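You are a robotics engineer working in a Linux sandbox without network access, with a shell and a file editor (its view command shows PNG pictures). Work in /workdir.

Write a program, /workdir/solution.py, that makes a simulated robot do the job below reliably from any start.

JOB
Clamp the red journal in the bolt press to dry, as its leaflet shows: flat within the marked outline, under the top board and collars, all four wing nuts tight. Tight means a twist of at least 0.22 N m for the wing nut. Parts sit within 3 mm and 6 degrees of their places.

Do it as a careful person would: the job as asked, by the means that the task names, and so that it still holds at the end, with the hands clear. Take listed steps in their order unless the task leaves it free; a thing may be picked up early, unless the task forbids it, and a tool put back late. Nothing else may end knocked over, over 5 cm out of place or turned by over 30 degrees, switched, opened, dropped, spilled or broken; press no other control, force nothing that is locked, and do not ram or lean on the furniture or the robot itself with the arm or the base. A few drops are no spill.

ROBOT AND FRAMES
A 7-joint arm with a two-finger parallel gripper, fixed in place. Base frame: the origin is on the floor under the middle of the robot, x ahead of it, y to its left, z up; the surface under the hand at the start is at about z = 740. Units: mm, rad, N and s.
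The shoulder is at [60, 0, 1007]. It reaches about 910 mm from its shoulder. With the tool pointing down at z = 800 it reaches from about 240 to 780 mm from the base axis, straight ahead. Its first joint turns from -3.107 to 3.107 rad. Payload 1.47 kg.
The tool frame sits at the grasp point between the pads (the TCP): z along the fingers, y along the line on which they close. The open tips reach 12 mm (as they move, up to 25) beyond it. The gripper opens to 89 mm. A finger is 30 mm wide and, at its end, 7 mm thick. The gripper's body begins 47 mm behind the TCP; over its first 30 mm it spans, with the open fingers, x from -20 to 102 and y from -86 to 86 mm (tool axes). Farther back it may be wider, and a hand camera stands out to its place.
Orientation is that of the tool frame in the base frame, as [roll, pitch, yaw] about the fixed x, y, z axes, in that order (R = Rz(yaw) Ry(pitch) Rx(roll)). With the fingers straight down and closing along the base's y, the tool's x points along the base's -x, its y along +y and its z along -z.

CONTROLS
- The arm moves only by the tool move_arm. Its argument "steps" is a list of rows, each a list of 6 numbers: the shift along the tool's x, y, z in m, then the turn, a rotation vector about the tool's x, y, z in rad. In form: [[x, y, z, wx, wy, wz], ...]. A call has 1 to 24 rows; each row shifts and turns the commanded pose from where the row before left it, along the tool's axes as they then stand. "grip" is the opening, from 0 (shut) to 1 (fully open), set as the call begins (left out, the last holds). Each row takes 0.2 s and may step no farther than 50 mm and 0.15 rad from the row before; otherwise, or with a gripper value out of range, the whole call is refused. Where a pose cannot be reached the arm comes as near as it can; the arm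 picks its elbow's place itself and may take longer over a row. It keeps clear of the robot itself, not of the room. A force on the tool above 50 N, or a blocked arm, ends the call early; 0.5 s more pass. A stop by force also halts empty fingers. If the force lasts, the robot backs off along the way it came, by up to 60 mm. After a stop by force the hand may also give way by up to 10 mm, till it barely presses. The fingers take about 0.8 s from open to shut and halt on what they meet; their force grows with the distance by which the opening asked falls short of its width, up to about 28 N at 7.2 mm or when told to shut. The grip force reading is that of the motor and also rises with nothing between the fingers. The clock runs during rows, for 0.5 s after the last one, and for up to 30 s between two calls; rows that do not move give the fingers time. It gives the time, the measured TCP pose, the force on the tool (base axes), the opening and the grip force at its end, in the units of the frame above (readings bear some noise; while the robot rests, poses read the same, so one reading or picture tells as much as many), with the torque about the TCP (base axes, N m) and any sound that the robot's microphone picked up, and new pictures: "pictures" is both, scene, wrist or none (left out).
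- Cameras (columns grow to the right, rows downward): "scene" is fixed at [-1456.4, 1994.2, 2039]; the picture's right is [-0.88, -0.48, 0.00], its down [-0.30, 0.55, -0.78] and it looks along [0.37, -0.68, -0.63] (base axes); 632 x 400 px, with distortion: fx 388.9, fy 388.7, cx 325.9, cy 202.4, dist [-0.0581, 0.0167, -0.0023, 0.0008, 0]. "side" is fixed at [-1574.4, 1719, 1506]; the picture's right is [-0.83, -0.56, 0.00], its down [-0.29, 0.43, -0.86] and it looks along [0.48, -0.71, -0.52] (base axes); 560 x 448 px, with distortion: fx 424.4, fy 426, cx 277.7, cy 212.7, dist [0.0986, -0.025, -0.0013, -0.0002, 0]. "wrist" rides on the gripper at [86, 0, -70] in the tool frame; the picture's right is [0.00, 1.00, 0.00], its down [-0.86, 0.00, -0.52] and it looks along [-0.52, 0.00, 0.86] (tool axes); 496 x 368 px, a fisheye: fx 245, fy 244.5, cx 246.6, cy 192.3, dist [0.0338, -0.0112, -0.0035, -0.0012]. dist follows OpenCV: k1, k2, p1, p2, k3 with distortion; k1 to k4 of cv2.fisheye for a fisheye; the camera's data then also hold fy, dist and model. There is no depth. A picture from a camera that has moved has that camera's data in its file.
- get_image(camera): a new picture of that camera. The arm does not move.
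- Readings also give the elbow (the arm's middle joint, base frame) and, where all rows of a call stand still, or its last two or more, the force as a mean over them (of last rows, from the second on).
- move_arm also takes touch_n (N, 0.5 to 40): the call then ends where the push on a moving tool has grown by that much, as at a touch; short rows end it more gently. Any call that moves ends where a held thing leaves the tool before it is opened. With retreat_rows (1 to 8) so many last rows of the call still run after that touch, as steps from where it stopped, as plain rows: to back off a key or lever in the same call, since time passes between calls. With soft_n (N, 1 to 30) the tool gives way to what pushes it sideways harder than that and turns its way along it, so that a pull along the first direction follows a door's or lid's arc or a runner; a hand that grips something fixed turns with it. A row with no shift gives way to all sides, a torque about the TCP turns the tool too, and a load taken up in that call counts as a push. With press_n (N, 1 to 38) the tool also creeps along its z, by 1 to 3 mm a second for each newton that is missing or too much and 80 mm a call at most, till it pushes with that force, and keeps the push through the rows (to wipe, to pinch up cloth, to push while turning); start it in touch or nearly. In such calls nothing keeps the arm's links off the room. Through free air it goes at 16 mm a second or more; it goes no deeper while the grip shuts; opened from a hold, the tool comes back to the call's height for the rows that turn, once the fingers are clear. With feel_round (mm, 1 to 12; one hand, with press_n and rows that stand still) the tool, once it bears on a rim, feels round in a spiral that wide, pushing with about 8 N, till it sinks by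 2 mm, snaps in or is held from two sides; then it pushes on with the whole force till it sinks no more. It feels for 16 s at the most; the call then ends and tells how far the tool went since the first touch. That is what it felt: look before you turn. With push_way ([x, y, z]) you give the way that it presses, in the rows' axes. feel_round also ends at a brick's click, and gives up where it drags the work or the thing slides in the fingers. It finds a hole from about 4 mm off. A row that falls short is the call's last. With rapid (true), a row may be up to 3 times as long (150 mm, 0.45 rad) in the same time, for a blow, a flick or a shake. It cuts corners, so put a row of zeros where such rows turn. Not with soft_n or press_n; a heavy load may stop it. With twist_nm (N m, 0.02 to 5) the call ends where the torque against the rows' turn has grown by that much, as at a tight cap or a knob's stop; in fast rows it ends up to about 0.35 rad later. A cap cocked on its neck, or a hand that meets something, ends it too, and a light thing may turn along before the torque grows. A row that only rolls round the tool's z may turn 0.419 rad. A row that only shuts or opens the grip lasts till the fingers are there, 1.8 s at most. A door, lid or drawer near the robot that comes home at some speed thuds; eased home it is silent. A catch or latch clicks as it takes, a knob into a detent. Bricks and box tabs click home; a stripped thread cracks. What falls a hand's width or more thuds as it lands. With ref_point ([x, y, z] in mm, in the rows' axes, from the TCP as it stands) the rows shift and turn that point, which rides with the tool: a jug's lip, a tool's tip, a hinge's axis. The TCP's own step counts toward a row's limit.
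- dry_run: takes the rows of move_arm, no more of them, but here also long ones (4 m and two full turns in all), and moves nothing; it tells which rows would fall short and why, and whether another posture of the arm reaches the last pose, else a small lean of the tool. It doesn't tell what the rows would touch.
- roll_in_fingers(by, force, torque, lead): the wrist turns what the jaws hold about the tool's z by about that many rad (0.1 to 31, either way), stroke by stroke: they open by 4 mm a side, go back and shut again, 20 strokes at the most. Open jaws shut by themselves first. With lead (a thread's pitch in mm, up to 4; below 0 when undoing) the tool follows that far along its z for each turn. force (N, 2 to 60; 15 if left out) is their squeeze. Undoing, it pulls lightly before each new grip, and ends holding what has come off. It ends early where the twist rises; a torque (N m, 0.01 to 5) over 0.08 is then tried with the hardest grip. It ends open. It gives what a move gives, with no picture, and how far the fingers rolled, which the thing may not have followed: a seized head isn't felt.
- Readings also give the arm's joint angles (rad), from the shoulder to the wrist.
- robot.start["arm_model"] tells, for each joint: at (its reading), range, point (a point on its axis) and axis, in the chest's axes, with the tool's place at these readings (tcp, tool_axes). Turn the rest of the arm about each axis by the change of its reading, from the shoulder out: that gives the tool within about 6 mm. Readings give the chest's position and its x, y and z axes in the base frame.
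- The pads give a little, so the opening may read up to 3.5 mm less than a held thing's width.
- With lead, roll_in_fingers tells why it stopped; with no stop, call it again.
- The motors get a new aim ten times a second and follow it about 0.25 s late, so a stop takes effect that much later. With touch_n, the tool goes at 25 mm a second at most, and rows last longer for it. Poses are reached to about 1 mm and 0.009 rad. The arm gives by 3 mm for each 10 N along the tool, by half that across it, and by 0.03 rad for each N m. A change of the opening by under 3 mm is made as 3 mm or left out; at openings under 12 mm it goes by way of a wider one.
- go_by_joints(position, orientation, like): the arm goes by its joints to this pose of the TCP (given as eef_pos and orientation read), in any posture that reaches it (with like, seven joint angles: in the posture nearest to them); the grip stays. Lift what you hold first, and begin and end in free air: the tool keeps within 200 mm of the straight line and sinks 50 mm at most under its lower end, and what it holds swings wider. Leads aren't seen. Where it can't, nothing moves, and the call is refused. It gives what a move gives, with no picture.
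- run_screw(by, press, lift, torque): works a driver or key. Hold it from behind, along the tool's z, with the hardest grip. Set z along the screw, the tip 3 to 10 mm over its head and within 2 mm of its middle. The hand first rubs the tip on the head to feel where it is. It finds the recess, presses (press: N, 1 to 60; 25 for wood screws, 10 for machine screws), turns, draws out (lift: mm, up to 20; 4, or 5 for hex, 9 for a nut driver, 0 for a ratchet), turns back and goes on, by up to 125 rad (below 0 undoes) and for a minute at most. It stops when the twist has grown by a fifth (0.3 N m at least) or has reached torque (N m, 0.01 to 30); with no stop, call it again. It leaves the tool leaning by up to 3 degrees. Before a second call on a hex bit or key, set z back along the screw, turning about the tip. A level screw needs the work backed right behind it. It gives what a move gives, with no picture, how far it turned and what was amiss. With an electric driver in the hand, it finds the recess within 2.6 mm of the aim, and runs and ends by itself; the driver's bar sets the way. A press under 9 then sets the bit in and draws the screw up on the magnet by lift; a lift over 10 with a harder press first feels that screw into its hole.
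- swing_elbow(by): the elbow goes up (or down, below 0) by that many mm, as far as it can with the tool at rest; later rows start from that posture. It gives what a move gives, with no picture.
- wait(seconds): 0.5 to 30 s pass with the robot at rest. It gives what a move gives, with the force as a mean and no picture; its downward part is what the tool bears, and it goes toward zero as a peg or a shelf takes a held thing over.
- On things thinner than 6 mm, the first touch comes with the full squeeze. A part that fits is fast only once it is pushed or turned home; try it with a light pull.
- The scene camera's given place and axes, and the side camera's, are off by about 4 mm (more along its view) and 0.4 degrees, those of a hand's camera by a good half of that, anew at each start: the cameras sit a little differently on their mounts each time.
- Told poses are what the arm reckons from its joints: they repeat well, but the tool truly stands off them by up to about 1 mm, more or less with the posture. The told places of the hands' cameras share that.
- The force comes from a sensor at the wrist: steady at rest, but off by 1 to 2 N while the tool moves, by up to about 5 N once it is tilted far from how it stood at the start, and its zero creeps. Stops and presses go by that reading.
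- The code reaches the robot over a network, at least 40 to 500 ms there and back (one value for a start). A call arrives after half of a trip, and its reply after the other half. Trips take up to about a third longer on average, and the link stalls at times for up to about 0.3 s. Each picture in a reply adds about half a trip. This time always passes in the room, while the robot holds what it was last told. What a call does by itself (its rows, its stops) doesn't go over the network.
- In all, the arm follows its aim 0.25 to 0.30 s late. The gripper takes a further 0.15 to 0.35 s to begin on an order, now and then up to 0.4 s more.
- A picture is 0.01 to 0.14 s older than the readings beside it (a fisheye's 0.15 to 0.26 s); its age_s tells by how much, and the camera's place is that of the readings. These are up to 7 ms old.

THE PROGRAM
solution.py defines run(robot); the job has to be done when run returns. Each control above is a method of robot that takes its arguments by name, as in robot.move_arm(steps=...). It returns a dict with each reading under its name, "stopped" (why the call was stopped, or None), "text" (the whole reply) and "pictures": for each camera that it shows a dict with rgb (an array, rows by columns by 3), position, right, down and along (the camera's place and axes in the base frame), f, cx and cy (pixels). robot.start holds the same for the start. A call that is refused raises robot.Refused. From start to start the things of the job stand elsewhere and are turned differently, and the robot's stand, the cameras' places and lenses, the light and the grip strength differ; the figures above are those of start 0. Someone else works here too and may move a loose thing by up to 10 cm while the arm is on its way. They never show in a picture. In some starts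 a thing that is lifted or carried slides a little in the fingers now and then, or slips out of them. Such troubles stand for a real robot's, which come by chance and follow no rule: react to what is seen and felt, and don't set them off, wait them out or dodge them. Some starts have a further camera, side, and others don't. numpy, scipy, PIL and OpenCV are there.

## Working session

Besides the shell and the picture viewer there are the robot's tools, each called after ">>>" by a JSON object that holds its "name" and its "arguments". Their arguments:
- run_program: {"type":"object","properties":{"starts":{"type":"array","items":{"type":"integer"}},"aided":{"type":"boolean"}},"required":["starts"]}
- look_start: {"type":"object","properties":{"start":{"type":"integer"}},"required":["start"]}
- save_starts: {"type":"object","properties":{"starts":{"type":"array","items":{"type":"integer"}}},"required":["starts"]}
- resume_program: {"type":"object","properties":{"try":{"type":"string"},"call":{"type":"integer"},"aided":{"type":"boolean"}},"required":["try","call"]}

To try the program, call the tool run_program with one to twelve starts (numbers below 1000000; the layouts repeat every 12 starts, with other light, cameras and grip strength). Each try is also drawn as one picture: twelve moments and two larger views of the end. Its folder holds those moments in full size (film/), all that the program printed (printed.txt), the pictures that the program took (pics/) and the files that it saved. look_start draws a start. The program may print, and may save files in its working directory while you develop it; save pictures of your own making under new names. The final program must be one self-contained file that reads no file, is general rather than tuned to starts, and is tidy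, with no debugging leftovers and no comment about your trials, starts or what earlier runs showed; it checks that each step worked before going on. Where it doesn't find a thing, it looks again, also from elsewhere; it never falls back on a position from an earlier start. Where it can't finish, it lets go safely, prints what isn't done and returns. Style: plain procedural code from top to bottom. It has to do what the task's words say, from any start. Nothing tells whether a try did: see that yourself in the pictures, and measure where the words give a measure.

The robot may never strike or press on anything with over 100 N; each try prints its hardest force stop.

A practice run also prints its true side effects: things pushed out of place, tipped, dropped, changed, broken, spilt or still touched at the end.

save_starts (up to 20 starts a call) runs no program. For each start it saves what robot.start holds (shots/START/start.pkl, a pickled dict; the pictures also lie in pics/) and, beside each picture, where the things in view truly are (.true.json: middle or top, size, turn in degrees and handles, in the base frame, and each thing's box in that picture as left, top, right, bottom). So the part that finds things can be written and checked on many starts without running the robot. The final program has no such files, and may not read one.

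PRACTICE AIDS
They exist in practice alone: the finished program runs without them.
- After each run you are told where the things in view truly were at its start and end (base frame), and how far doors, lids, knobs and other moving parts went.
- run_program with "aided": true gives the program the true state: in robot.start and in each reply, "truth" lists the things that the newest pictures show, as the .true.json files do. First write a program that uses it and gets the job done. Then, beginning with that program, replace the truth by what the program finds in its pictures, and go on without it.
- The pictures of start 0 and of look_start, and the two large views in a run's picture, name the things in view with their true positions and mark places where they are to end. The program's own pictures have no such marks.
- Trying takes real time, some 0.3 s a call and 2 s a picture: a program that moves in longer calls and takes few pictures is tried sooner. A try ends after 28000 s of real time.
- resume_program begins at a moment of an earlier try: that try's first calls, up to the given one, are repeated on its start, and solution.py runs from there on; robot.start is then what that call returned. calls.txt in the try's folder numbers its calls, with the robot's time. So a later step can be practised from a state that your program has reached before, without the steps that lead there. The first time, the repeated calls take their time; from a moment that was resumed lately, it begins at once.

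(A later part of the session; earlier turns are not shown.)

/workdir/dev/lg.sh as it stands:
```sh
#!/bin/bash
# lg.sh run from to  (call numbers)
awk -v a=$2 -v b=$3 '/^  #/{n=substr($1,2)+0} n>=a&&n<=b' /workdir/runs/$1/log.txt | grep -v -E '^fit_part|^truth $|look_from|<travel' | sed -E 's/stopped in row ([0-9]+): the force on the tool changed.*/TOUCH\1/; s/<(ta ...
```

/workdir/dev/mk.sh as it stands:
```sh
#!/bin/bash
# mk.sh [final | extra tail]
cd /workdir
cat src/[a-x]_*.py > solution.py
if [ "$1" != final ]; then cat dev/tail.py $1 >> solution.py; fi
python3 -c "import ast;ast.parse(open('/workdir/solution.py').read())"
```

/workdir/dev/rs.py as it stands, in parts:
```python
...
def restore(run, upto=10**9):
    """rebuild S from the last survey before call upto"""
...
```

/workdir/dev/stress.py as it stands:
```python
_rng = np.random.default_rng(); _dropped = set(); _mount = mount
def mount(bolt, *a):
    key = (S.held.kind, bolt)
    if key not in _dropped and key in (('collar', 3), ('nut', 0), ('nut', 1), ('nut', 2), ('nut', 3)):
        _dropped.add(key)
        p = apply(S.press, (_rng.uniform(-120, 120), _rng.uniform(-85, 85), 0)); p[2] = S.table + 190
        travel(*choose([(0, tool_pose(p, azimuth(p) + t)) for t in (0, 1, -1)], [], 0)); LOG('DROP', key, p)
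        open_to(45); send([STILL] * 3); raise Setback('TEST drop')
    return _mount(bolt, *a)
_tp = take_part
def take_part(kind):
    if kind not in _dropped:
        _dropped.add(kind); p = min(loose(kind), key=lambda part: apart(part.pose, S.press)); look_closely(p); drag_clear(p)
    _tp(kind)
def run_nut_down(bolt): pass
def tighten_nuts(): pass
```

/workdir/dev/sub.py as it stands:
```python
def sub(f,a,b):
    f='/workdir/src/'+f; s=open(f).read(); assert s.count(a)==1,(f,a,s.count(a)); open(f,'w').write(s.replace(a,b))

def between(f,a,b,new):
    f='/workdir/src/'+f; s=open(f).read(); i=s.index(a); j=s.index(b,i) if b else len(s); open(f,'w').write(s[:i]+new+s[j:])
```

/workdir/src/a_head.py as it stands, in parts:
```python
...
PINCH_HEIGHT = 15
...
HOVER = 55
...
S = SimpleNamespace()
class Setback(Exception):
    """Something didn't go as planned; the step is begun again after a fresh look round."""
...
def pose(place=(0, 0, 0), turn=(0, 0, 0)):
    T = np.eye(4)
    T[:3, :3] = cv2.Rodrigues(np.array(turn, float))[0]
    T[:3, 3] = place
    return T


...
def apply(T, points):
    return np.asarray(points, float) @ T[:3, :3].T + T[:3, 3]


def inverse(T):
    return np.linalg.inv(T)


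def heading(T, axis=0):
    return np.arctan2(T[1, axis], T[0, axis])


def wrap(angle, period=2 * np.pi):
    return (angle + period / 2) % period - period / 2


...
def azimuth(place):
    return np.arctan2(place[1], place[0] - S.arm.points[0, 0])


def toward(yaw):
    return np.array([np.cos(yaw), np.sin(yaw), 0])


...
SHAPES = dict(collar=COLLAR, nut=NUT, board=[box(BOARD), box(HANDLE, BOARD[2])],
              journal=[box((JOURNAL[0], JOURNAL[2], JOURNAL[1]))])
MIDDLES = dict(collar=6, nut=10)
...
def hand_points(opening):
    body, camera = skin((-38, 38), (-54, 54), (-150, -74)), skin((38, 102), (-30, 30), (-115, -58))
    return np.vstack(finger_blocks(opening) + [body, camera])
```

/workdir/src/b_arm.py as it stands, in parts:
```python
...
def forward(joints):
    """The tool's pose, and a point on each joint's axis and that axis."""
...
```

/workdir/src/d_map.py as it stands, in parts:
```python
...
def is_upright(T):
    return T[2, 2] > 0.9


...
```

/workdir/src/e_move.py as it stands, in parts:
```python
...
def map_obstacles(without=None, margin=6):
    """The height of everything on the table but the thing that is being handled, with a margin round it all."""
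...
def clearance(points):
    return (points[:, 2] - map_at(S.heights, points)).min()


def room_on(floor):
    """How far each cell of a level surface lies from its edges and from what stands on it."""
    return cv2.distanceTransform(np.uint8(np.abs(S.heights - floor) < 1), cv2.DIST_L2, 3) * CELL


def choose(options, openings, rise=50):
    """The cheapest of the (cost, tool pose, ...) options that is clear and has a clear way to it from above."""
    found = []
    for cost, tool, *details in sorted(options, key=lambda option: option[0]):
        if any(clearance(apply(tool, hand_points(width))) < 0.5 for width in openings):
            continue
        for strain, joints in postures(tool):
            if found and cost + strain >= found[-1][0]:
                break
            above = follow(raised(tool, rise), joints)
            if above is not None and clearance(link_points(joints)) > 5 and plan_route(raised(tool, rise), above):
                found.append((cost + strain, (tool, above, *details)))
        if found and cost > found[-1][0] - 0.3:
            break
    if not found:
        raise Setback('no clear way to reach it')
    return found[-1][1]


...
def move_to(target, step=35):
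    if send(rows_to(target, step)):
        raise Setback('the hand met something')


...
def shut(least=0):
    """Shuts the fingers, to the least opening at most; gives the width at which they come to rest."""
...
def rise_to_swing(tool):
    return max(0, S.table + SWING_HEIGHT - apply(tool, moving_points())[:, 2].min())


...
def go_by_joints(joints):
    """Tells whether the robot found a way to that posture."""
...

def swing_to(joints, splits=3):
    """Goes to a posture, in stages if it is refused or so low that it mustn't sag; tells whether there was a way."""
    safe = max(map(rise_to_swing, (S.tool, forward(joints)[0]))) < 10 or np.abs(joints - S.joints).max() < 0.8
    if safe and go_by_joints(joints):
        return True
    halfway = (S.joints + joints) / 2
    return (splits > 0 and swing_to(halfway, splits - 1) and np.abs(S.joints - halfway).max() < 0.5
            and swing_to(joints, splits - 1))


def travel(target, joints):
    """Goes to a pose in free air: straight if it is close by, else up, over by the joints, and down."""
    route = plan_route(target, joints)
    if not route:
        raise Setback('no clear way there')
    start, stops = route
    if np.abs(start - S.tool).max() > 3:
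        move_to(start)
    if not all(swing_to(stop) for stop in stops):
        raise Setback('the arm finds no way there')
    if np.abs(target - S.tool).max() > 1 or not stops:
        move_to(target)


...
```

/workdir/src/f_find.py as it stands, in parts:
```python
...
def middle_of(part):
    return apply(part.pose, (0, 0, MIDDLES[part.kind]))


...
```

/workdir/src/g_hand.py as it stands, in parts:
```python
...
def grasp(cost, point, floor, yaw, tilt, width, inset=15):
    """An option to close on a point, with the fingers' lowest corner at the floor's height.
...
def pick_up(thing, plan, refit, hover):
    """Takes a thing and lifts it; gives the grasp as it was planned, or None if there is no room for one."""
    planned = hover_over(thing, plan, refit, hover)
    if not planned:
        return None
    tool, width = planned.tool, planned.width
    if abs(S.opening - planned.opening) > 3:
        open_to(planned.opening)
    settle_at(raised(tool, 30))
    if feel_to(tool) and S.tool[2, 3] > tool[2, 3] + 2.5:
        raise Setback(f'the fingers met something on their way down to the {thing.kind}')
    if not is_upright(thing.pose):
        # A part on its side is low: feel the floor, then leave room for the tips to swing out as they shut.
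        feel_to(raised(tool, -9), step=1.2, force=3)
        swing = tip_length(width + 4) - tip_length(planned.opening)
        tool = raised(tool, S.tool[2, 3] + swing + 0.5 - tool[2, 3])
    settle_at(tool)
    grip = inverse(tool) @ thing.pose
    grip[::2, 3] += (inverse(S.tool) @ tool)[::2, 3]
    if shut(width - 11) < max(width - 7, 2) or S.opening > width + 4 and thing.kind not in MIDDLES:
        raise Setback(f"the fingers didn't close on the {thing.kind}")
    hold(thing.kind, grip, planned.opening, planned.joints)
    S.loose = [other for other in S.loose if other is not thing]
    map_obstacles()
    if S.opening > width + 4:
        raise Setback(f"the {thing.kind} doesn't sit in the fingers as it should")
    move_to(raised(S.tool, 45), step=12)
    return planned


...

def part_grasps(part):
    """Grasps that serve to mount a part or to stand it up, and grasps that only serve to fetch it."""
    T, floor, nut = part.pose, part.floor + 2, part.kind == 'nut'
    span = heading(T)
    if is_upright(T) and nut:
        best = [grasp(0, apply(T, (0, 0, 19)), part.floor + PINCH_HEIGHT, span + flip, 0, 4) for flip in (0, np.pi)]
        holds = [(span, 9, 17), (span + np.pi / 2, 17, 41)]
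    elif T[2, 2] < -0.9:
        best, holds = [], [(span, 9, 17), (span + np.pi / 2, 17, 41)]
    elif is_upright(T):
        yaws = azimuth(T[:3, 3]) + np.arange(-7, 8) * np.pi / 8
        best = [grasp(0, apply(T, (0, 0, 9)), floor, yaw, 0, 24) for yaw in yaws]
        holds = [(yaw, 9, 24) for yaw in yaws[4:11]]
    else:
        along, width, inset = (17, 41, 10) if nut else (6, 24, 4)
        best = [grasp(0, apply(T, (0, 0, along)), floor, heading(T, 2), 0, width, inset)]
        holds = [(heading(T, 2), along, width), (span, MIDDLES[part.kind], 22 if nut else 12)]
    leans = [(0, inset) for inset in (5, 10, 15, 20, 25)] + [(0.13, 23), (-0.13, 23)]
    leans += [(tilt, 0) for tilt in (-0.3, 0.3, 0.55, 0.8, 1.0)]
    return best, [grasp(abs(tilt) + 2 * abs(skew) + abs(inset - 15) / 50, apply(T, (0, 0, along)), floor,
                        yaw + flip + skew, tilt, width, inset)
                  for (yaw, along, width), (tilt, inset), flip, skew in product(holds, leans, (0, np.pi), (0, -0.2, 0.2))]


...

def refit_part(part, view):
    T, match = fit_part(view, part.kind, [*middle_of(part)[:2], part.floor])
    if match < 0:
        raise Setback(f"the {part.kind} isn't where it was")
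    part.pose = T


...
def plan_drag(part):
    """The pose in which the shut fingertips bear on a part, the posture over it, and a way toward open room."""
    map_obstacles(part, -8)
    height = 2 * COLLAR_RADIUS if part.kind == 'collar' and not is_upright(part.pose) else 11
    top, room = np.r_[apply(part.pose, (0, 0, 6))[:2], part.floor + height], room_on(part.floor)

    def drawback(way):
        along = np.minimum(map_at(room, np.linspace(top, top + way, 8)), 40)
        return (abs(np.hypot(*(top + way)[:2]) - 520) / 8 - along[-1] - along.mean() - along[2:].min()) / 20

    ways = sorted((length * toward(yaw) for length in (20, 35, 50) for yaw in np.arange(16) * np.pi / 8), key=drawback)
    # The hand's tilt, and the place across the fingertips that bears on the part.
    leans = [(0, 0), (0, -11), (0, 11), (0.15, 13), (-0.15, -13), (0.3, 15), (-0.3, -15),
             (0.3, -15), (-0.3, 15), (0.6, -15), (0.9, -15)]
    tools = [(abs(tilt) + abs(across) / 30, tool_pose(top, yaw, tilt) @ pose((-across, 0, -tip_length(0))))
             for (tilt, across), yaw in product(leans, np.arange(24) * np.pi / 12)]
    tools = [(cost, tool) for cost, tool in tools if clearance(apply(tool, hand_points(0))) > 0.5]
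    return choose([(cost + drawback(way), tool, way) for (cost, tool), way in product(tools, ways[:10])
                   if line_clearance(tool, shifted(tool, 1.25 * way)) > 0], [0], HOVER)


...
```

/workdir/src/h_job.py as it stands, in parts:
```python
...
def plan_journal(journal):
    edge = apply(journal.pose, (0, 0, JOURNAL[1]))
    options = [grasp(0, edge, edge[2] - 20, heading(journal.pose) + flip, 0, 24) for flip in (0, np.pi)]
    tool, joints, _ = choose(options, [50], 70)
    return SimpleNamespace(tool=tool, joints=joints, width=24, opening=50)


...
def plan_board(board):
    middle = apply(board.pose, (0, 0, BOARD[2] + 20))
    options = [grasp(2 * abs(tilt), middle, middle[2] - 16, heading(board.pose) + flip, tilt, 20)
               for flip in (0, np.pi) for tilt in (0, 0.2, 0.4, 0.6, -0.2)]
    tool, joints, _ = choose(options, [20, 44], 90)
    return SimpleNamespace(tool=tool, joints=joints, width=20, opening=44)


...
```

```bash
cd /workdir && dev/lg.sh 025_start150 76 92 210 | head -40; echo ....; dev/lg.sh 025_start150 138 146 210; echo ....;  dev/lg.sh 025_start155 38 60 230 | head -50
```

```text
  #76 154.6 open_to<hover_over n1 (grip=0.49) [506.6, 10.7, 921.9] y14.9 F[0.0, 0.4, -0.1] Tz-0.03 w44.5/0  
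  #78 158.1 go_by_joints<swing_to<<genexpr> n0  [494.8, -217.5, 933.4] y-21.2 F[0.3, 0.2, -0.3] Tz0.0 w44.5/0 q[-0.44  0.08 -0.02  2.04  0.    1.01 -0.09] 
  #80 161.2 look<look<hover_over n1  [493.6, -218.6, 876.4] y-21.2 F[0.3, 0.4, -0.2] Tz-0.02 w44.5/0  
truth board [498.0, -222.0, 762.0] -21 t0
locate  -> (<496.1 -221.6 740.0 y-20.9 z1.00>, 0.57)
plan_board  -> <496.1 -221.6 785.7 y-20.9 z-1.00> o44 
  #81 163.3 settle_at<pick_up<put_board_on n4  [495.0, -222.1, 815.2] y-21.2 F[0.3, 0.4, -0.1] Tz-0.01 w44.5/0  
  #82 164.6 settle_at<pick_up<put_board_on n2  [496.0, -221.8, 815.6] y-20.7 F[-0.1, 0.4, -0.1] Tz0.01 w44.5/0  
  #83 167.1 feel_to<pick_up<put_board_on n8 (touch_n=4) [496.7, -221.2, 786.0] y-20.7 F[0.0, 0.3, 0.0] Tz0.0 w44.5/0  
  #84 168.4 settle_at<pick_up<put_board_on n2  [495.6, -221.3, 786.4] y-20.7 F[0.1, 0.5, 0.1] Tz0.0 w44.5/0  
  #85 169.6 settle_at<pick_up<put_board_on n2  [496.6, -221.9, 785.1] y-21.2 F[-0.1, 0.2, -0.1] Tz0.01 w44.5/0  
  #86 171.3 shut<pick_up<put_board_on n1 (grip=0.10) [496.7, -221.8, 784.9] y-21.2 F[0.0, 0.2, -0.1] Tz0.0 w8.8/0  
  #87 172.4 shut<pick_up<put_board_on n1  [496.7, -221.8, 784.9] y-21.2 F[0.0, 0.1, -0.1] Tz-0.01 w8.8/0  
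  #88 173.6 shut<pick_up<put_board_on n1  [496.7, -221.8, 784.9] y-21.2 F[0.1, 0.0, 0.0] Tz0.0 w8.8/0  
  #89 174.6 shut<pick_up<put_board_on n1  [496.7, -221.8, 784.9] y-21.2 F[0.2, -0.1, 0.0] Tz0.0 w8.8/0  
work SETBACK the fingers didn't close on the board
  #90 176.0 move_to<free_hand n2  [496.2, -221.8, 830.6] y-21.2 F[0.0, 0.3, -0.3] Tz-0.01 w8.8/0  
free_hand () -> None
  #91 177.4 open_to<survey<take_stock n1 (grip=0.00) [496.4, -221.9, 830.7] y-21.2 F[0.3, 0.3, -0.1] Tz0.0 w0.0/23  
....
  #138 287.9 open_to<survey<take_stock n1 (grip=0.00) [569.1, 36.4, 882.3] y89.3 F[0.2, 0.1, 0.2] Tz-0.01 w0.0/22  
REFUSED go_by_joints it found no way there; nothing moved [-0.43 -0.76  0.01  2.57  0.15  1.07 -0.48] [ 0.03  0.16  0.04  1.94  0.    1.04 -1.49]
  #141 291.5 go_by_joints<swing_to<swing_to n0  [474.4, -61.0, 1012.7] y44.6 F[0.1, 0.3, 0.0] Tz-0.01 w0.0/22 q[-0.21 -0.3   0.03  2.25  0.08  1.05 -0.99] 
REFUSED go_by_joints it found no way there; nothing moved [-0.43 -0.76  0.01  2.57  0.15  1.07 -0.48] [-0.21 -0.3   0.03  2.25  0.08  1.05 -0.99]
  #143 293.3 go_by_joints<swing_to<swing_to n0  [419.9, -91.7, 1030.7] y22.2 F[0.4, 0.4, 0.1] Tz0.0 w0.0/22 q[-0.3  -0.53  0.01  2.41  0.1   1.06 -0.72] 
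REFUSED go_by_joints it found no way there; nothing moved [-0.43 -0.76  0.01  2.57  0.15  1.07 -0.48] [-0.3  -0.53  0.01  2.41  0.1   1.06 -0.72]
  #145 294.9 go_by_joints<swing_to<swing_to n0  [393.2, -101.9, 1034.2] y11.2 F[-0.1, 0.5, 0.0] Tz-0.02 w0.0/21 q[-0.36 -0.65  0.    2.49  0.12  1.06 -0.59] 
REFUSED go_by_joints it found no way there; nothing moved [-0.43 -0.76  0.01  2.57  0.15  1.07 -0.48] [-0.36 -0.65  0.    2.49  0.12  1.06 -0.59]
work SETBACK the arm finds no way there
....
  #38 75.4 move_to<measure_bench n2  [542.9, -165.7, 860.8] y-19.0 F[-0.1, -0.1, 0.5] Tz0.01 w0.0/18  
calibrate  -> (<538.4 -170.6 773.1 y-89.6 z1.00>, 0.09)
plan_journal  -> <556.0 10.0 859.6 y1.7 z-1.00> o50 
  #39 77.5 open_to<hover_over n1 (grip=0.56) [543.3, -165.8, 860.9] y-19.0 F[-0.2, 0.2, 0.2] Tz0.01 w50.0/0  
  #41 80.3 look<look<hover_over n1  [556.0, 10.3, 929.5] y1.7 F[-0.1, 0.2, 0.1] Tz0.01 w50.0/0  
truth journal [550.0, 7.0, 801.0] -179 t90
locate  -> (<549.9 5.8 748.0 y0.9 z1.00>, 1.15)
plan_journal  -> <549.9 5.8 859.6 y0.9 z-1.00> o50 
  #42 81.7 settle_at<pick_up<lay_journal n3  [549.8, 5.3, 889.5] y1.0 F[0.2, 0.4, 0.2] Tz0.0 w50.0/0  
  #43 82.8 settle_at<pick_up<lay_journal n2  [550.2, 6.4, 889.6] y1.0 F[0.2, 0.4, -0.2] Tz0.01 w50.0/0  
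  #44 85.1 feel_to<pick_up<lay_journal n8 (touch_n=4) [550.2, 5.0, 859.7] y1.0 F[-0.2, 0.1, 0.5] Tz0.02 w50.0/0  
  #45 86.1 settle_at<pick_up<lay_journal n2  [550.2, 6.0, 859.7] y0.5 F[-0.3, 0.3, -0.2] Tz0.01 w50.0/0  
  #46 87.2 settle_at<pick_up<lay_journal n2  [549.0, 6.1, 859.6] y1.1 F[0.0, -0.1, 0.1] Tz0.0 w50.0/0  
  #47 88.7 shut<pick_up<lay_journal n1 (grip=0.15) [548.9, 6.1, 859.6] y1.0 F[-0.7, -0.2, 1.1] Tz-0.01 w23.9/25  
  #48 90.0 move_to<pick_up<lay_journal n4  [549.6, 6.1, 904.1] y1.0 F[0.0, -0.2, -0.2] Tz-0.01 w12.7/0  stopped in row 4: the held thing left the tool; the commanded pose is now t
work SETBACK the journal slipped in the fingers
  #49 91.2 shut<free_hand n1 (grip=0.00) [549.5, 6.1, 903.9] y1.0 F[0.1, 0.0, -0.1] Tz0.0 w0.0/21  
  #50 92.3 move_to<free_hand n2  [549.6, 6.1, 948.9] y1.0 F[-0.1, 0.2, -0.6] Tz0.0 w0.0/20  
free_hand () -> None
  #51 93.2 open_to<survey<take_stock n1 (grip=0.00) [549.9, 6.1, 949.0] y1.0 F[-0.2, 0.1, -0.1] Tz0.0 w0.0/20  
  #52 95.1 go_by_joints<swing_to<<genexpr> n0  [378.1, 108.6, 1035.6] y-0.1 F[0.2, 0.3, 0.5] Tz0.0 w0.0/20 q[ 0.39 -0.73  0.01  2.55 -0.13  1.04  0.45] 
truth collar [442.0, 33.0, 746.0] -44 t0 | collar [375.0, 5.0, 746.0] 67 t0
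  #54 97.6 go_by_joints<swing_to<<genexpr> n0  [380.9, 371.8, 1035.1] y17.3 F[-0.4, 0.1, 0.0] Tz0.02 w0.0/20 q[ 0.9  -0.14  0.03  2.08 -0.21  0.97  0.73] 
  #57 101.9 go_by_joints<swing_to<<genexpr> n0  [639.5, 377.4, 1025.6] y17.3 F[0.0, 0.0, 0.5] Tz0.03 w0.0/20 q[ 0.62  0.41 -0.01  1.52 -0.21  0.75  0.43] 
  #59 105.2 go_by_joints<swing_to<<genexpr> n0  [637.5, 108.2, 1024.9] y-0.1 F[0.1, 0.3, 0.2] Tz-0.01 w0.0/20 q[ 0.25  0.04 -0.04  2.01 -0.18  0.6   0.33] 
truth nut [728.0, 166.0, 748.0] -44 t90 | nut [636.0, 87.0, 748.0] 73 t90 | nut [699.0, 89.0, 748.0] -158 t90
```

```bash
cd /workdir && cp -r src src_old3 && cat > /tmp/e.py <<'EOF'
exec(open('/workdir/dev/sub.py').read())
between('e_move.py','def swing_to(','def travel(','''def swing_to(joints):
    """Goes to a posture, in stages if it is refused or so low that it mustn't sag."""
    target, gap, halfway = forward(joints)[0], np.abs(joints - S.joints).max(), (S.joints + joints) / 2
    if (gap < 0.8 or max(rise_to_swing(S.tool), rise_to_swing(target)) < 10) and go_by_joints(joints):
        return
    if gap < 0.4:
        return move_to(target)
    swing_to(halfway)
    if np.abs(S.joints - halfway).max() > min(0.5, 0.4 * gap):
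        raise Setback('the arm finds no way there')
    swing_to(joints)


''')
sub('e_move.py','''    if not all(swing_to(stop) for stop in stops):
        raise Setback('the arm finds no way there')
''','''    for stop in stops:
        swing_to(stop)
''')
sub('e_move.py','''def room_on(floor):''','''def hand_is_clear(tool, openings):
    return all(clearance(apply(tool, hand_points(opening))) > 0.5 for opening in openings)


def room_on(floor):''')
sub('e_move.py','''        if any(clearance(apply(tool, hand_points(width))) < 0.5 for width in openings):
''','''        if not hand_is_clear(tool, openings):
''')
sub('g_hand.py','''if clearance(apply(tool, hand_points(0))) > 0.5]''','''if hand_is_clear(tool, [0])]''')
between('g_hand.py','def part_grasps(','def refit_part(','''def fitting_grasps(part):
    """Grasps that serve to mount an upright part, or to stand up one that lies on its side."""
    T, floor = part.pose, part.floor + 2
    if is_upright(T) and part.kind == 'nut':
        wings = apply(T, (0, 0, 19))
        return [grasp(0, wings, part.floor + PINCH_HEIGHT, heading(T) + flip, 0, 4) for flip in (0, np.pi)]
    if is_upright(T):
        yaws = azimuth(T[:3, 3]) + np.arange(-7, 8) * np.pi / 8
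        return [grasp(0, apply(T, (0, 0, 9)), floor, yaw, 0, 24) for yaw in yaws]
    along, width, inset = (17, 41, 10) if part.kind == 'nut' else (6, 24, 4)
    return [grasp(0, apply(T, (0, 0, along)), floor, heading(T, 2), 0, width, inset)] if T[2, 2] > -0.9 else []


def fetching_grasps(part):
    """Grasps from all sides that only serve to fetch a part; those square to it are the best."""
    corners, options = apply(part.pose, np.vstack(SHAPES[part.kind])), []
    leans = [(0, inset) for inset in (5, 10, 15, 20, 25)] + [(0.13, 23), (-0.13, 23)]
    leans += [(tilt, 15) for tilt in (-0.3, 0.3, 0.55, 0.8, 1.0)]
    for turn in np.arange(32) * np.pi / 16:
        yaw = heading(part.pose) + turn
        across = corners @ toward(yaw + np.pi / 2)
        point = (corners[across > across.max() - 2].mean(0) + corners[across < across.min() + 2].mean(0)) / 2
        skew = 0 if part.kind == 'collar' and is_upright(part.pose) else abs(wrap(turn, np.pi / 2))
        options += [grasp(abs(tilt) + 2 * skew + abs(inset - 15) / 50 - np.ptp(across) / 100, point, part.floor + 2,
                          yaw, tilt, round(np.ptp(across)), inset) for tilt, inset in leans]
    return options


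def plan_part(part):
    """The best grasp on a collar or nut: one fit to mount it, else to stand it up, else to fetch it; or None.

    Where there is no room, the margins of the map are shrunk, and the rest is left to the sense of touch.
    """
    tries = [('mount' if is_upright(part.pose) else 'stand up', fitting_grasps(part), 6)]
    tries += product(['fetch'], [fetching_grasps(part)], (6, 0, -8, -20))
    for purpose, grasps, margin in tries:
        map_obstacles(part, margin)
        options = [(cost + (16 - gap) / 12, tool, width, max(width + gap, 22))
                   for (cost, tool, width), gap in product(grasps, (16, 8))]
        try:
            tool, joints, width, opening = choose([o for o in options if hand_is_clear(o[1], o[2:])], [], HOVER)
        except Setback:
            continue
        return SimpleNamespace(tool=tool, joints=joints, width=width, opening=opening, purpose=purpose)
    return None


''')
sub('g_hand.py','''    if shut(width - 11) < max(width - 7, 2) or S.opening > width + 4 and thing.kind not in MIDDLES:
''','''    least = 0 if planned.purpose == 'fetch' else width - 7
    if shut(least - 4) < max(least, 2) or S.opening > width + 4 and thing.kind not in MIDDLES:
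''')
sub('g_hand.py','''    if S.opening > width + 4:
        raise''','''    if S.opening > width + 4 and planned.purpose != 'fetch':
        raise''')
sub('h_job.py','width=24, opening=50)',"width=24, opening=50, purpose='mount')")
sub('h_job.py','width=20, opening=44)',"width=20, opening=44, purpose='mount')")
EOF
python /tmp/e.py; cat > dev/t41.py <<'EOF'
exec(open('/workdir/dev/rs.py').read())
for run,upto in (('020_start126',1071),('020_start129',1139),('020_start128',827),('020_start131',992),('025_start155',775),('025_start149',640),('025_start151',480),('025_start146',550),('024_start138',350),('024_start133',450)):
    t=time.process_time(); restore(run,upto)
    S.tool=forward(S.arm.home)[0]; S.joints=S.arm.home.copy(); S.held=None; S.opening=0
    print(run,upto,'restore %.1f'%(time.process_time()-t),'press',S.press[:3,3],np.degrees(heading(S.press)))
    for p in S.loose:
        t=time.process_time()
        r=plan_part(p)
        if r: o=f'{r.purpose} w{r.width} o{r.opening} tilt {np.arccos(-r.tool[2,2]):.2f} skew {np.degrees(wrap(heading(r.tool)-heading(p.pose),np.pi)):.0f} q{r.joints}'
        else:
            try: tool,q,way=plan_drag(p); o=f'drag {tool[:3,3]} y{np.degrees(heading(tool)):.0f} z{tool[2,2]:.2f} way {way} q{q}'
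            except Setback as e: o=str(e)
        if not r or r.purpose=='fetch': print('  ',p.kind,p.pose[:3,3],'inpress',apply(inverse(S.press),middle_of(p)),'z%.2f'%p.pose[2,2],o,'cpu %.1f'%(time.process_time()-t))
EOF
python dev/t41.py
```

```text
020_start126 1071 restore 1.9 press [570.01  29.28 772.64] 88.76039026905973
   nut [664.32  77.8  747.04] inpress [ 49.46 -83.3  -25.59] z0.00 drag [674.93  77.27 772.38] y-0 z-0.99 way [ 46.19 -19.13   0.  ] q[ 0.12  0.78 -0.    1.29  0.02  1.22  0.11] cpu 0.3
020_start129 1139 restore 2.1 press [544.73 -87.19 773.44] 11.002747249493748
   nut [644.28  39.41 747.87] inpress [118.41  95.9  -25.56] z0.00 drag [651.09  41.27 775.4 ] y45 z-1.00 way [ 46.19 -19.13   0.  ] q[ 0.06  0.56  0.01  1.68 -0.01  0.9  -0.71] cpu 0.5
020_start128 827 restore 1.9 press [465.01   6.76 773.34] 55.657936438302336
   nut [371.55  11.06 739.34] inpress [-49.17  79.6  -24.  ] z1.00 fetch w41 o57 tilt 0.13 skew 79 q[ 0.09 -0.36  0.01  2.9  -0.18  0.51 -2.24] cpu 0.2
020_start131 992 restore 2.1 press [ 540.52 -171.68  773.64] -90.18528187559403
   nut [ 619.62 -253.53  748.04] inpress [ 88.    87.04 -25.59] z0.00 fetch w38 o54 tilt 0.13 skew -68 q[-0.43  0.87  0.    1.15 -0.02  1.25 -0.11] cpu 0.1
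025_start155 775 restore 2.0 press [ 540.   -170.    773.14] -91.56457237354427
   nut [ 464.19 -153.54  747.57] inpress [-18.87 -85.17 -25.56] z0.00 fetch w38 o54 tilt 0.13 skew -67 q[-0.36 -0.03 -0.01  2.58  0.08  0.46  2.8 ] cpu 0.2
025_start149 640 restore 1.2 press [ 554.   -124.    774.04] -80.17786636918592
   nut [883.17 139.63 748.47] inpress [-194.44  365.34  -25.56] z0.00 fetch w27 o43 tilt 0.80 skew -11 q[ 0.23  1.12  0.01  0.96 -0.95  0.59  1.35] cpu 0.3
025_start151 480 restore 4.1 press [ 621.4  -170.83  773.24] 19.606555348078764
   collar [765.11 163.14 739.24] inpress [247.44 266.39 -28.  ] z1.00 fetch w24 o40 tilt 0.13 skew 11 q[ 0.23  0.92 -0.    1.12 -0.    0.97  0.03] cpu 4.6
   nut [835.26 101.32 747.64] inpress [287.72 175.98 -25.59] z0.00 fetch w27 o43 tilt 0.55 skew -11 q[ 0.16  0.94  0.02  1.22 -0.55  0.57  0.95] cpu 0.3
025_start146 550 restore 4.1 press [ 530.14 -201.08  772.74] 16.79196787234598
   nut [856.83  73.58 747.14] inpress [389.02 159.06 -25.59] z0.00 fetch w27 o43 tilt 0.55 skew -11 q[ 0.11  0.99 -0.01  1.15 -0.34  0.49  0.58] cpu 0.2
   collar [ 782.3  -117.47  738.74] inpress [265.55   7.19 -28.  ] z1.00 fetch w24 o40 tilt 0.13 skew -11 q[-0.16  0.96 -0.    1.05 -0.    1.    0.04] cpu 1.6
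024_start138 350 restore 3.8 press [572.75  27.79 774.24] 88.07656518039967
   collar [271.21 -94.31 740.24] inpress [-132.15  297.27  -28.  ] z1.00 fetch w24 o40 tilt 0.30 skew -23 q[-0.42 -0.35  0.    2.8  -0.01  0.98 -0.02] cpu 9.4
024_start133 450 restore 3.8 press [596.64 -27.05 773.24] -89.14732918622514
   nut [486.24  72.48 753.01] inpress [-103.33 -100.66  -25.45] z-0.52 fetch w28 o44 tilt 0.00 skew 11 q[ 0.2   0.13  0.01  2.35 -0.    0.66 -1.83] cpu 0.3
   collar [482.43  -8.19 751.24] inpress [ -20.95 -107.93  -22.  ] z0.00 fetch w24 o40 tilt 0.00 skew 90 q[-0.02  0.07  0.    2.42 -0.    0.65 -0.1 ] cpu 0.2
```

```bash
cd /workdir && sed -i "s/getattr(x, \"purpose\", \"\")}'/getattr(x, \"purpose\", \"\")} w{x.width}'/" dev/tail.py && dev/mk.sh dev/stress.py && python - <<'EOF'
import subprocess
print(subprocess.run('python -m pyflakes /workdir/solution.py',shell=True,capture_output=True,text=True))
EOF
```

```text
CompletedProcess(args='python -m pyflakes /workdir/solution.py', returncode=1, stdout='', stderr='
python3.13: No module named pyflakes\n')
```

>>> {"name": "run_program", "arguments": {"starts": [158,159,160,161,163,165,166,167], "aided": true}}

```text
start 158: the program ran to its end; ended at 1503 s after 811 calls; force stops 0; side effects: none; picture: runs/026_start158/film.png
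truly, at the start (base frame, mm): bolt press middle [531.0, -202.0, 790.0], turned 16.0 degrees; red journal middle [547.0, 2.0, 801.0], turned -177.0 degrees; top board middle [633.0, -430.0, 762.0], turned 170.0 degrees; black collar middle [760.0, 34.0, 746.0], turned 161.0 degrees; wing nut middle [354.0, 43.0, 748.0], turned -156.0 degrees; wing nut middle [671.0, 11.0, 748.0], turned 90.0 degrees
truly, at the end (base frame, mm): bolt press middle [530.0, -201.0, 790.0], turned 17.0 degrees; red journal middle [531.0, -202.0, 786.0], turned -163.0 degrees; top board middle [530.0, -201.0, 820.0], turned -163.0 degrees; black collar middle [426.0, -183.0, 820.0], turned -46.0 degrees; black collar middle [454.0, -273.0, 820.0], turned -81.0 degrees; black collar middle [606.0, -128.0, 820.0], turned 9.0 degrees; black collar middle [633.0, -220.0, 820.0], turned 138.0 degrees; wing nut middle [453.0, -274.0, 844.0], turned 55.0 degrees; wing nut middle [634.0, -220.0, 844.0], turned -111.0 degrees; wing nut middle [426.0, -182.0, 844.0], turned -117.0 degrees; wing nut middle [606.0, -128.0, 844.0], turned -104.0 degrees; book rest middle [547.0, 2.0, 760.0], turned -87.0 degrees; press leaflet middle [927.0, -194.0, 873.0], turned -88.0 degrees
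Setback: TEST drop.
Setback: TEST drop.
Setback: TEST drop.
Setback: TEST drop.
Setback: TEST drop.
The journal is clamped and all four wing nuts are tight.

start 159: the program ran to its end; ended at 1723 s after 986 calls; force stops 0; side effects: none; picture: runs/026_start159/film.png
truly, at the start (base frame, mm): bolt press middle [539.0, -162.0, 790.0], turned -173.0 degrees; red journal middle [528.0, 35.0, 801.0], turned 157.0 degrees; top board middle [530.0, -391.0, 762.0], turned -146.0 degrees; black collar middle [363.0, -99.0, 746.0], turned -9.0 degrees; black collar middle [377.0, 17.0, 746.0], turned 144.0 degrees; black collar middle [706.0, -53.0, 746.0], turned -149.0 degrees; black collar middle [704.0, -110.0, 746.0], turned -123.0 degrees
truly, at the end (base frame, mm): bolt press middle [538.0, -161.0, 790.0], turned -173.0 degrees; red journal middle [538.0, -161.0, 786.0], turned -173.0 degrees; top board middle [539.0, -161.0, 820.0], turned 7.0 degrees; black collar middle [451.0, -220.0, 820.0], turned -60.0 degrees; black collar middle [439.0, -125.0, 820.0], turned 5.0 degrees; black collar middle [638.0, -197.0, 820.0], turned -164.0 degrees; black collar middle [625.0, -102.0, 820.0], turned 152.0 degrees; wing nut middle [451.0, -221.0, 844.0], turned 60.0 degrees; wing nut middle [626.0, -102.0, 844.0], turned -101.0 degrees; wing nut middle [638.0, -197.0, 844.0], turned 71.0 degrees; wing nut middle [439.0, -125.0, 844.0], turned -108.0 degrees; book rest middle [528.0, 35.0, 760.0], turned -113.0 degrees; press leaflet middle [863.0, -127.0, 873.0], turned -91.0 degrees
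Setback: TEST drop.
Setback: TEST drop.
Setback: TEST drop.
Setback: TEST drop.
Setback: TEST drop.
The journal is clamped and all four wing nuts are tight.

start 160: the program ran to its end; ended at 1500 s after 940 calls; force stops 0; side effects: none; picture: runs/026_start160/film.png
truly, at the start (base frame, mm): bolt press middle [455.0, -123.0, 790.0], turned -177.0 degrees; red journal middle [575.0, 20.0, 801.0], turned 179.0 degrees; top board middle [547.0, -391.0, 762.0], turned -14.0 degrees; black collar middle [370.0, 31.0, 746.0], turned 20.0 degrees; black collar middle [655.0, -76.0, 746.0], turned 101.0 degrees; black collar middle [313.0, 6.0, 746.0], turned -34.0 degrees; black collar middle [424.0, 12.0, 746.0], turned 19.0 degrees; wing nut middle [628.0, -132.0, 748.0], turned 116.0 degrees; wing nut middle [744.0, 148.0, 748.0], turned -100.0 degrees; wing nut middle [476.0, 140.0, 748.0], turned 147.0 degrees; wing nut middle [653.0, -208.0, 748.0], turned -98.0 degrees; book rest middle [575.0, 20.0, 760.0], turned -91.0 degrees
truly, at the end (base frame, mm): bolt press middle [455.0, -123.0, 790.0], turned -177.0 degrees; red journal middle [454.0, -123.0, 786.0], turned -177.0 degrees; top board middle [455.0, -123.0, 820.0], turned 2.0 degrees; black collar middle [364.0, -177.0, 820.0], turned -64.0 degrees; black collar middle [359.0, -80.0, 820.0], turned 171.0 degrees; black collar middle [551.0, -166.0, 820.0], turned -65.0 degrees; black collar middle [547.0, -69.0, 820.0], turned 35.0 degrees; wing nut middle [364.0, -176.0, 844.0], turned 60.0 degrees; wing nut middle [359.0, -80.0, 844.0], turned -105.0 degrees; wing nut middle [551.0, -166.0, 844.0], turned -109.0 degrees; wing nut middle [546.0, -70.0, 844.0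], turned 81.0 degrees; book rest middle [575.0, 20.0, 760.0], turned -91.0 degrees
Setback: TEST drop.
Setback: TEST drop.
Setback: the nut slipped in the fingers.
Setback: TEST drop.
Setback: the nut isn't where it was.
Setback: TEST drop.
Setback: the nut slipped in the fingers.
Setback: TEST drop.
The journal is clamped and all four wing nuts are tight.

start 161: the program ran to its end; ended at 1492 s after 860 calls; force stops 0; side effects: none; picture: runs/026_start161/film.png
truly, at the start (base frame, mm): bolt press middle [554.0, -126.0, 790.0], turned 100.0 degrees; red journal middle [615.0, 55.0, 801.0], turned -180.0 degrees; top board middle [591.0, -388.0, 762.0], turned 13.0 degrees; black collar middle [723.0, -146.0, 746.0], turned -101.0 degrees; black collar middle [408.0, -29.0, 746.0], turned 166.0 degrees; black collar middle [650.0, 146.0, 746.0], turned -58.0 degrees; black collar middle [724.0, 0.0, 746.0], turned -49.0 degrees; wing nut middle [875.0, 129.0, 748.0], turned -2.0 degrees; wing nut middle [603.0, 129.0, 748.0], turned -78.0 degrees; wing nut middle [515.0, 153.0, 748.0], turned -52.0 degrees; wing nut middle [714.0, 202.0, 748.0], turned 25.0 degrees; book rest middle [615.0, 55.0, 760.0], turned -90.0 degrees
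truly, at the end (base frame, mm): bolt press middle [553.0, -126.0, 790.0], turned 101.0 degrees; red journal middle [553.0, -126.0, 786.0], turned 101.0 degrees; top board middle [554.0, -126.0, 820.0], turned 101.0 degrees; black collar middle [618.0, -210.0, 820.0], turned 164.0 degrees; black collar middle [490.0, -42.0, 820.0], turned 93.0 degrees; black collar middle [583.0, -26.0, 820.0], turned 23.0 degrees; black collar middle [524.0, -228.0, 820.0], turned -55.0 degrees; wing nut middle [583.0, -25.0, 844.0], turned -93.0 degrees; wing nut middle [618.0, -210.0, 844.0], turned -110.0 degrees; wing nut middle [489.0, -43.0, 844.0], turned 84.0 degrees; wing nut middle [523.0, -227.0, 844.0], turned -116.0 degrees; book rest middle [615.0, 55.0, 760.0], turned -90.0 degrees; press leaflet middle [890.0, -138.0, 873.0], turned -82.0 degrees
Setback: TEST drop.
Setback: TEST drop.
Setback: TEST drop.
Setback: TEST drop.
Setback: the nut isn't where it was.
Setback: TEST drop.
The journal is clamped and all four wing nuts are tight.

start 163: the program ran to its end; ended at 1609 s after 962 calls; force stops 0; side effects: none; picture: runs/026_start163/film.png
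truly, at the start (base frame, mm): bolt press middle [623.0, -171.0, 790.0], turned -161.0 degrees; red journal middle [566.0, 1.0, 801.0], turned -175.0 degrees; top board middle [500.0, -411.0, 762.0], turned 36.0 degrees; black collar middle [731.0, -5.0, 746.0], turned -73.0 degrees; black collar middle [480.0, 164.0, 746.0], turned -60.0 degrees; black collar middle [764.0, 163.0, 746.0], turned -105.0 degrees; black collar middle [363.0, -103.0, 746.0], turned 27.0 degrees; wing nut middle [549.0, 94.0, 748.0], turned 35.0 degrees; wing nut middle [831.0, 91.0, 748.0], turned -12.0 degrees; wing nut middle [306.0, 71.0, 748.0], turned -12.0 degrees; wing nut middle [651.0, 129.0, 748.0], turned 171.0 degrees; book rest middle [566.0, 1.0, 760.0], turned -85.0 degrees
truly, at the end (base frame, mm): bolt press middle [623.0, -171.0, 790.0], turned -161.0 degrees; red journal middle [622.0, -171.0, 786.0], turned -161.0 degrees; top board middle [623.0, -170.0, 820.0], turned -161.0 degrees; black collar middle [697.0, -95.0, 820.0], turned -57.0 degrees; black collar middle [519.0, -156.0, 820.0], turned 166.0 degrees; black collar middle [728.0, -185.0, 820.0], turned -136.0 degrees; black collar middle [550.0, -246.0, 820.0], turned 17.0 degrees; wing nut middle [696.0, -95.0, 844.0], turned 82.0 degrees; wing nut middle [727.0, -186.0, 844.0], turned -105.0 degrees; wing nut middle [518.0, -156.0, 844.0], turned 71.0 degrees; wing nut middle [549.0, -247.0, 844.0], turned -117.0 degrees; book rest middle [566.0, 1.0, 760.0], turned -85.0 degrees; press leaflet middle [876.0, -178.0, 873.0], turned -90.0 degrees
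Setback: TEST drop.
Setback: TEST drop.
Setback: TEST drop.
Setback: TEST drop.
Setback: TEST drop.
Setback: nothing bears the nut.
Setback: nothing bears the nut.
Setback: nothing bears the nut.
Setback: nothing bears the nut.
The journal is clamped and all four wing nuts are tight.

start 165: the program ran to its end; ended at 1800 s after 943 calls; force stops 0; side effects: none; picture: runs/026_start165/film.png
truly, at the start (base frame, mm): bolt press middle [545.0, -87.0, 790.0], turned 11.0 degrees; red journal middle [568.0, 66.0, 801.0], turned -177.0 degrees; top board middle [508.0, -309.0, 762.0], turned -155.0 degrees; black collar middle [664.0, 179.0, 746.0], turned 18.0 degrees; black collar middle [720.0, 25.0, 746.0], turned 79.0 degrees; wing nut middle [495.0, 156.0, 748.0], turned -114.0 degrees; wing nut middle [431.0, 79.0, 748.0], turned -138.0 degrees; wing nut middle [516.0, 233.0, 748.0], turned -32.0 degrees; wing nut middle [806.0, 131.0, 748.0], turned 88.0 degrees; yellow painting t-shirt middle [666.0, 390.0, 775.0], its own corners (two of the hem, then the upper outer ends) [[747.0, 385.0, 742.0], [671.0, 367.0, 741.0], [650.0, 488.0, 741.0], [727.0, 317.0, 743.0]], the middle of its top edge [574.0, 443.0, 742.0], 17% lying open; book rest middle [568.0, 66.0, 760.0], turned -87.0 degrees
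truly, at the end (base frame, mm): bolt press middle [544.0, -86.0, 790.0], turned 11.0 degrees; red journal middle [544.0, -87.0, 786.0], turned -169.0 degrees; top board middle [546.0, -86.0, 820.0], turned 11.0 degrees; black collar middle [444.0, -56.0, 820.0], turned -41.0 degrees; black collar middle [646.0, -116.0, 820.0], turned 166.0 degrees; black collar middle [629.0, -22.0, 820.0], turned 40.0 degrees; black collar middle [462.0, -151.0, 820.0], turned -24.0 degrees; wing nut middle [461.0, -151.0, 844.0], turned 69.0 degrees; wing nut middle [628.0, -21.0, 844.0], turned 88.0 degrees; wing nut middle [646.0, -116.0, 844.0], turned 79.0 degrees; wing nut middle [443.0, -57.0, 844.0], turned 81.0 degrees; book rest middle [568.0, 66.0, 760.0], turned -87.0 degrees; press leaflet middle [882.0, -120.0, 873.0], turned -90.0 degrees
Setback: TEST drop.
Setback: TEST drop.
Setback: TEST drop.
Setback: TEST drop.
Setback: TEST drop.
The journal is clamped and all four wing nuts are tight.

start 166: the program ran to its end; ended at 2402 s after 1334 calls; force stops 0; side effects: none; picture: runs/026_start166/film.png
truly, at the start (base frame, mm): bolt press middle [609.0, -184.0, 790.0], turned -126.0 degrees; red journal middle [590.0, 14.0, 801.0], turned -176.0 degrees; top board middle [676.0, -425.0, 762.0], turned -166.0 degrees; black collar middle [407.0, -50.0, 746.0], turned 125.0 degrees; black collar middle [536.0, 95.0, 746.0], turned -129.0 degrees; wing nut middle [461.0, 177.0, 748.0], turned -62.0 degrees; wing nut middle [757.0, 70.0, 748.0], turned 85.0 degrees
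truly, at the end (base frame, mm): bolt press middle [608.0, -184.0, 790.0], turned -126.0 degrees; red journal middle [609.0, -184.0, 786.0], turned 54.0 degrees; top board middle [607.0, -184.0, 820.0], turned -126.0 degrees; black collar middle [592.0, -287.0, 820.0], turned 126.0 degrees; black collar middle [514.0, -232.0, 820.0], turned -138.0 degrees; black collar middle [624.0, -79.0, 820.0], turned -98.0 degrees; black collar middle [701.0, -135.0, 820.0], turned -132.0 degrees; wing nut middle [658.0, -58.0, 748.0], turned 80.0 degrees; wing nut middle [702.0, -136.0, 844.0], turned 78.0 degrees; wing nut middle [624.0, -79.0, 844.0], turned -98.0 degrees; wing nut middle [592.0, -288.0, 844.0], turned -118.0 degrees; book rest middle [590.0, 14.0, 760.0], turned -86.0 degrees; press leaflet middle [932.0, -170.0, 873.0], turned -90.0 degrees; yellow painting t-shirt middle [716.0, 340.0, 775.0], its own corners (two of the hem, then the upper outer ends) [[797.0, 335.0, 742.0], [721.0, 317.0, 741.0], [700.0, 438.0, 741.0], [777.0, 267.0, 743.0]], the middle of its top edge [624.0, 393.0, 742.0], 17% lying open
Setback: the collar isn't where it was.
Setback: TEST drop.
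Setback: the nut isn't where it was.
Setback: TEST drop.
Setback: TEST drop.
Setback: TEST drop.
Setback: TEST drop.
Setback: the nut isn't where it was.
Setback: the nut isn't where it was.
Setback: the nut isn't where it was.
Setback: the nut isn't where it was.
Setback: the nut isn't where it was.
Setback: the nut isn't where it was.
Setback: the nut isn't where it was.
Setback: the nut isn't where it was.
Setback: the nut isn't where it was.
Setback: the nut isn't where it was.
Setback: the nut isn't where it was.
Setback: the nut isn't where it was.
Not done: putting on all wing nuts; tightening the wing nuts.

start 167: the program ran to its end; ended at 2933 s after 1569 calls; force stops 0; side effects: none; picture: runs/026_start167/film.png
truly, at the start (base frame, mm): bolt press middle [540.0, -170.0, 790.0], turned -90.0 degrees; red journal middle [550.0, 7.0, 801.0], turned -179.0 degrees; top board middle [616.0, -395.0, 762.0], turned -163.0 degrees; black collar middle [399.0, -163.0, 746.0], turned -82.0 degrees; black collar middle [442.0, 33.0, 746.0], turned -44.0 degrees; black collar middle [375.0, 5.0, 746.0], turned 67.0 degrees; black collar middle [657.0, -79.0, 746.0], turned 42.0 degrees; wing nut middle [728.0, 166.0, 748.0], turned -44.0 degrees; wing nut middle [636.0, 87.0, 748.0], turned 73.0 degrees; wing nut middle [699.0, 89.0, 748.0], turned -158.0 degrees; wing nut middle [721.0, -16.0, 748.0], turned -119.0 degrees; book rest middle [550.0, 7.0, 760.0], turned -89.0 degrees
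truly, at the end (base frame, mm): bolt press middle [538.0, -169.0, 790.0], turned -89.0 degrees; red journal middle [538.0, -169.0, 786.0], turned -89.0 degrees; top board middle [538.0, -170.0, 820.0], turned -90.0 degrees; black collar middle [587.0, -263.0, 820.0], turned -93.0 degrees; black collar middle [491.0, -264.0, 820.0], turned -70.0 degrees; black collar middle [585.0, -76.0, 820.0], turned 123.0 degrees; black collar middle [489.0, -76.0, 820.0], turned -17.0 degrees; wing nut middle [491.0, -264.0, 844.0], turned -121.0 degrees; wing nut middle [587.0, -263.0, 844.0], turned 64.0 degrees; wing nut middle [489.0, -76.0, 844.0], turned 81.0 degrees; wing nut middle [585.0, -75.0, 844.0], turned -98.0 degrees; book rest middle [550.0, 7.0, 760.0], turned -89.0 degrees; press leaflet middle [882.0, -170.0, 873.0], turned -90.0 degrees
Setback: TEST drop.
Setback: the nut slipped in the fingers.
Setback: TEST drop.
Setback: the nut isn't where it was.
Setback: TEST drop.
Setback: the nut slipped in the fingers.
Setback: TEST drop.
Setback: the nut slipped in the fingers.
Setback: the fingers didn't close on the nut.
Setback: the nut isn't where it was.
Setback: the nut slipped in the fingers.
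Setback: the nut won't stand upright.
Setback: the nut slipped in the fingers.
Setback: the nut slipped in the fingers.
Setback: TEST drop.
Setback: the nut isn't where it was.
The journal is clamped and all four wing nuts are tight.
```

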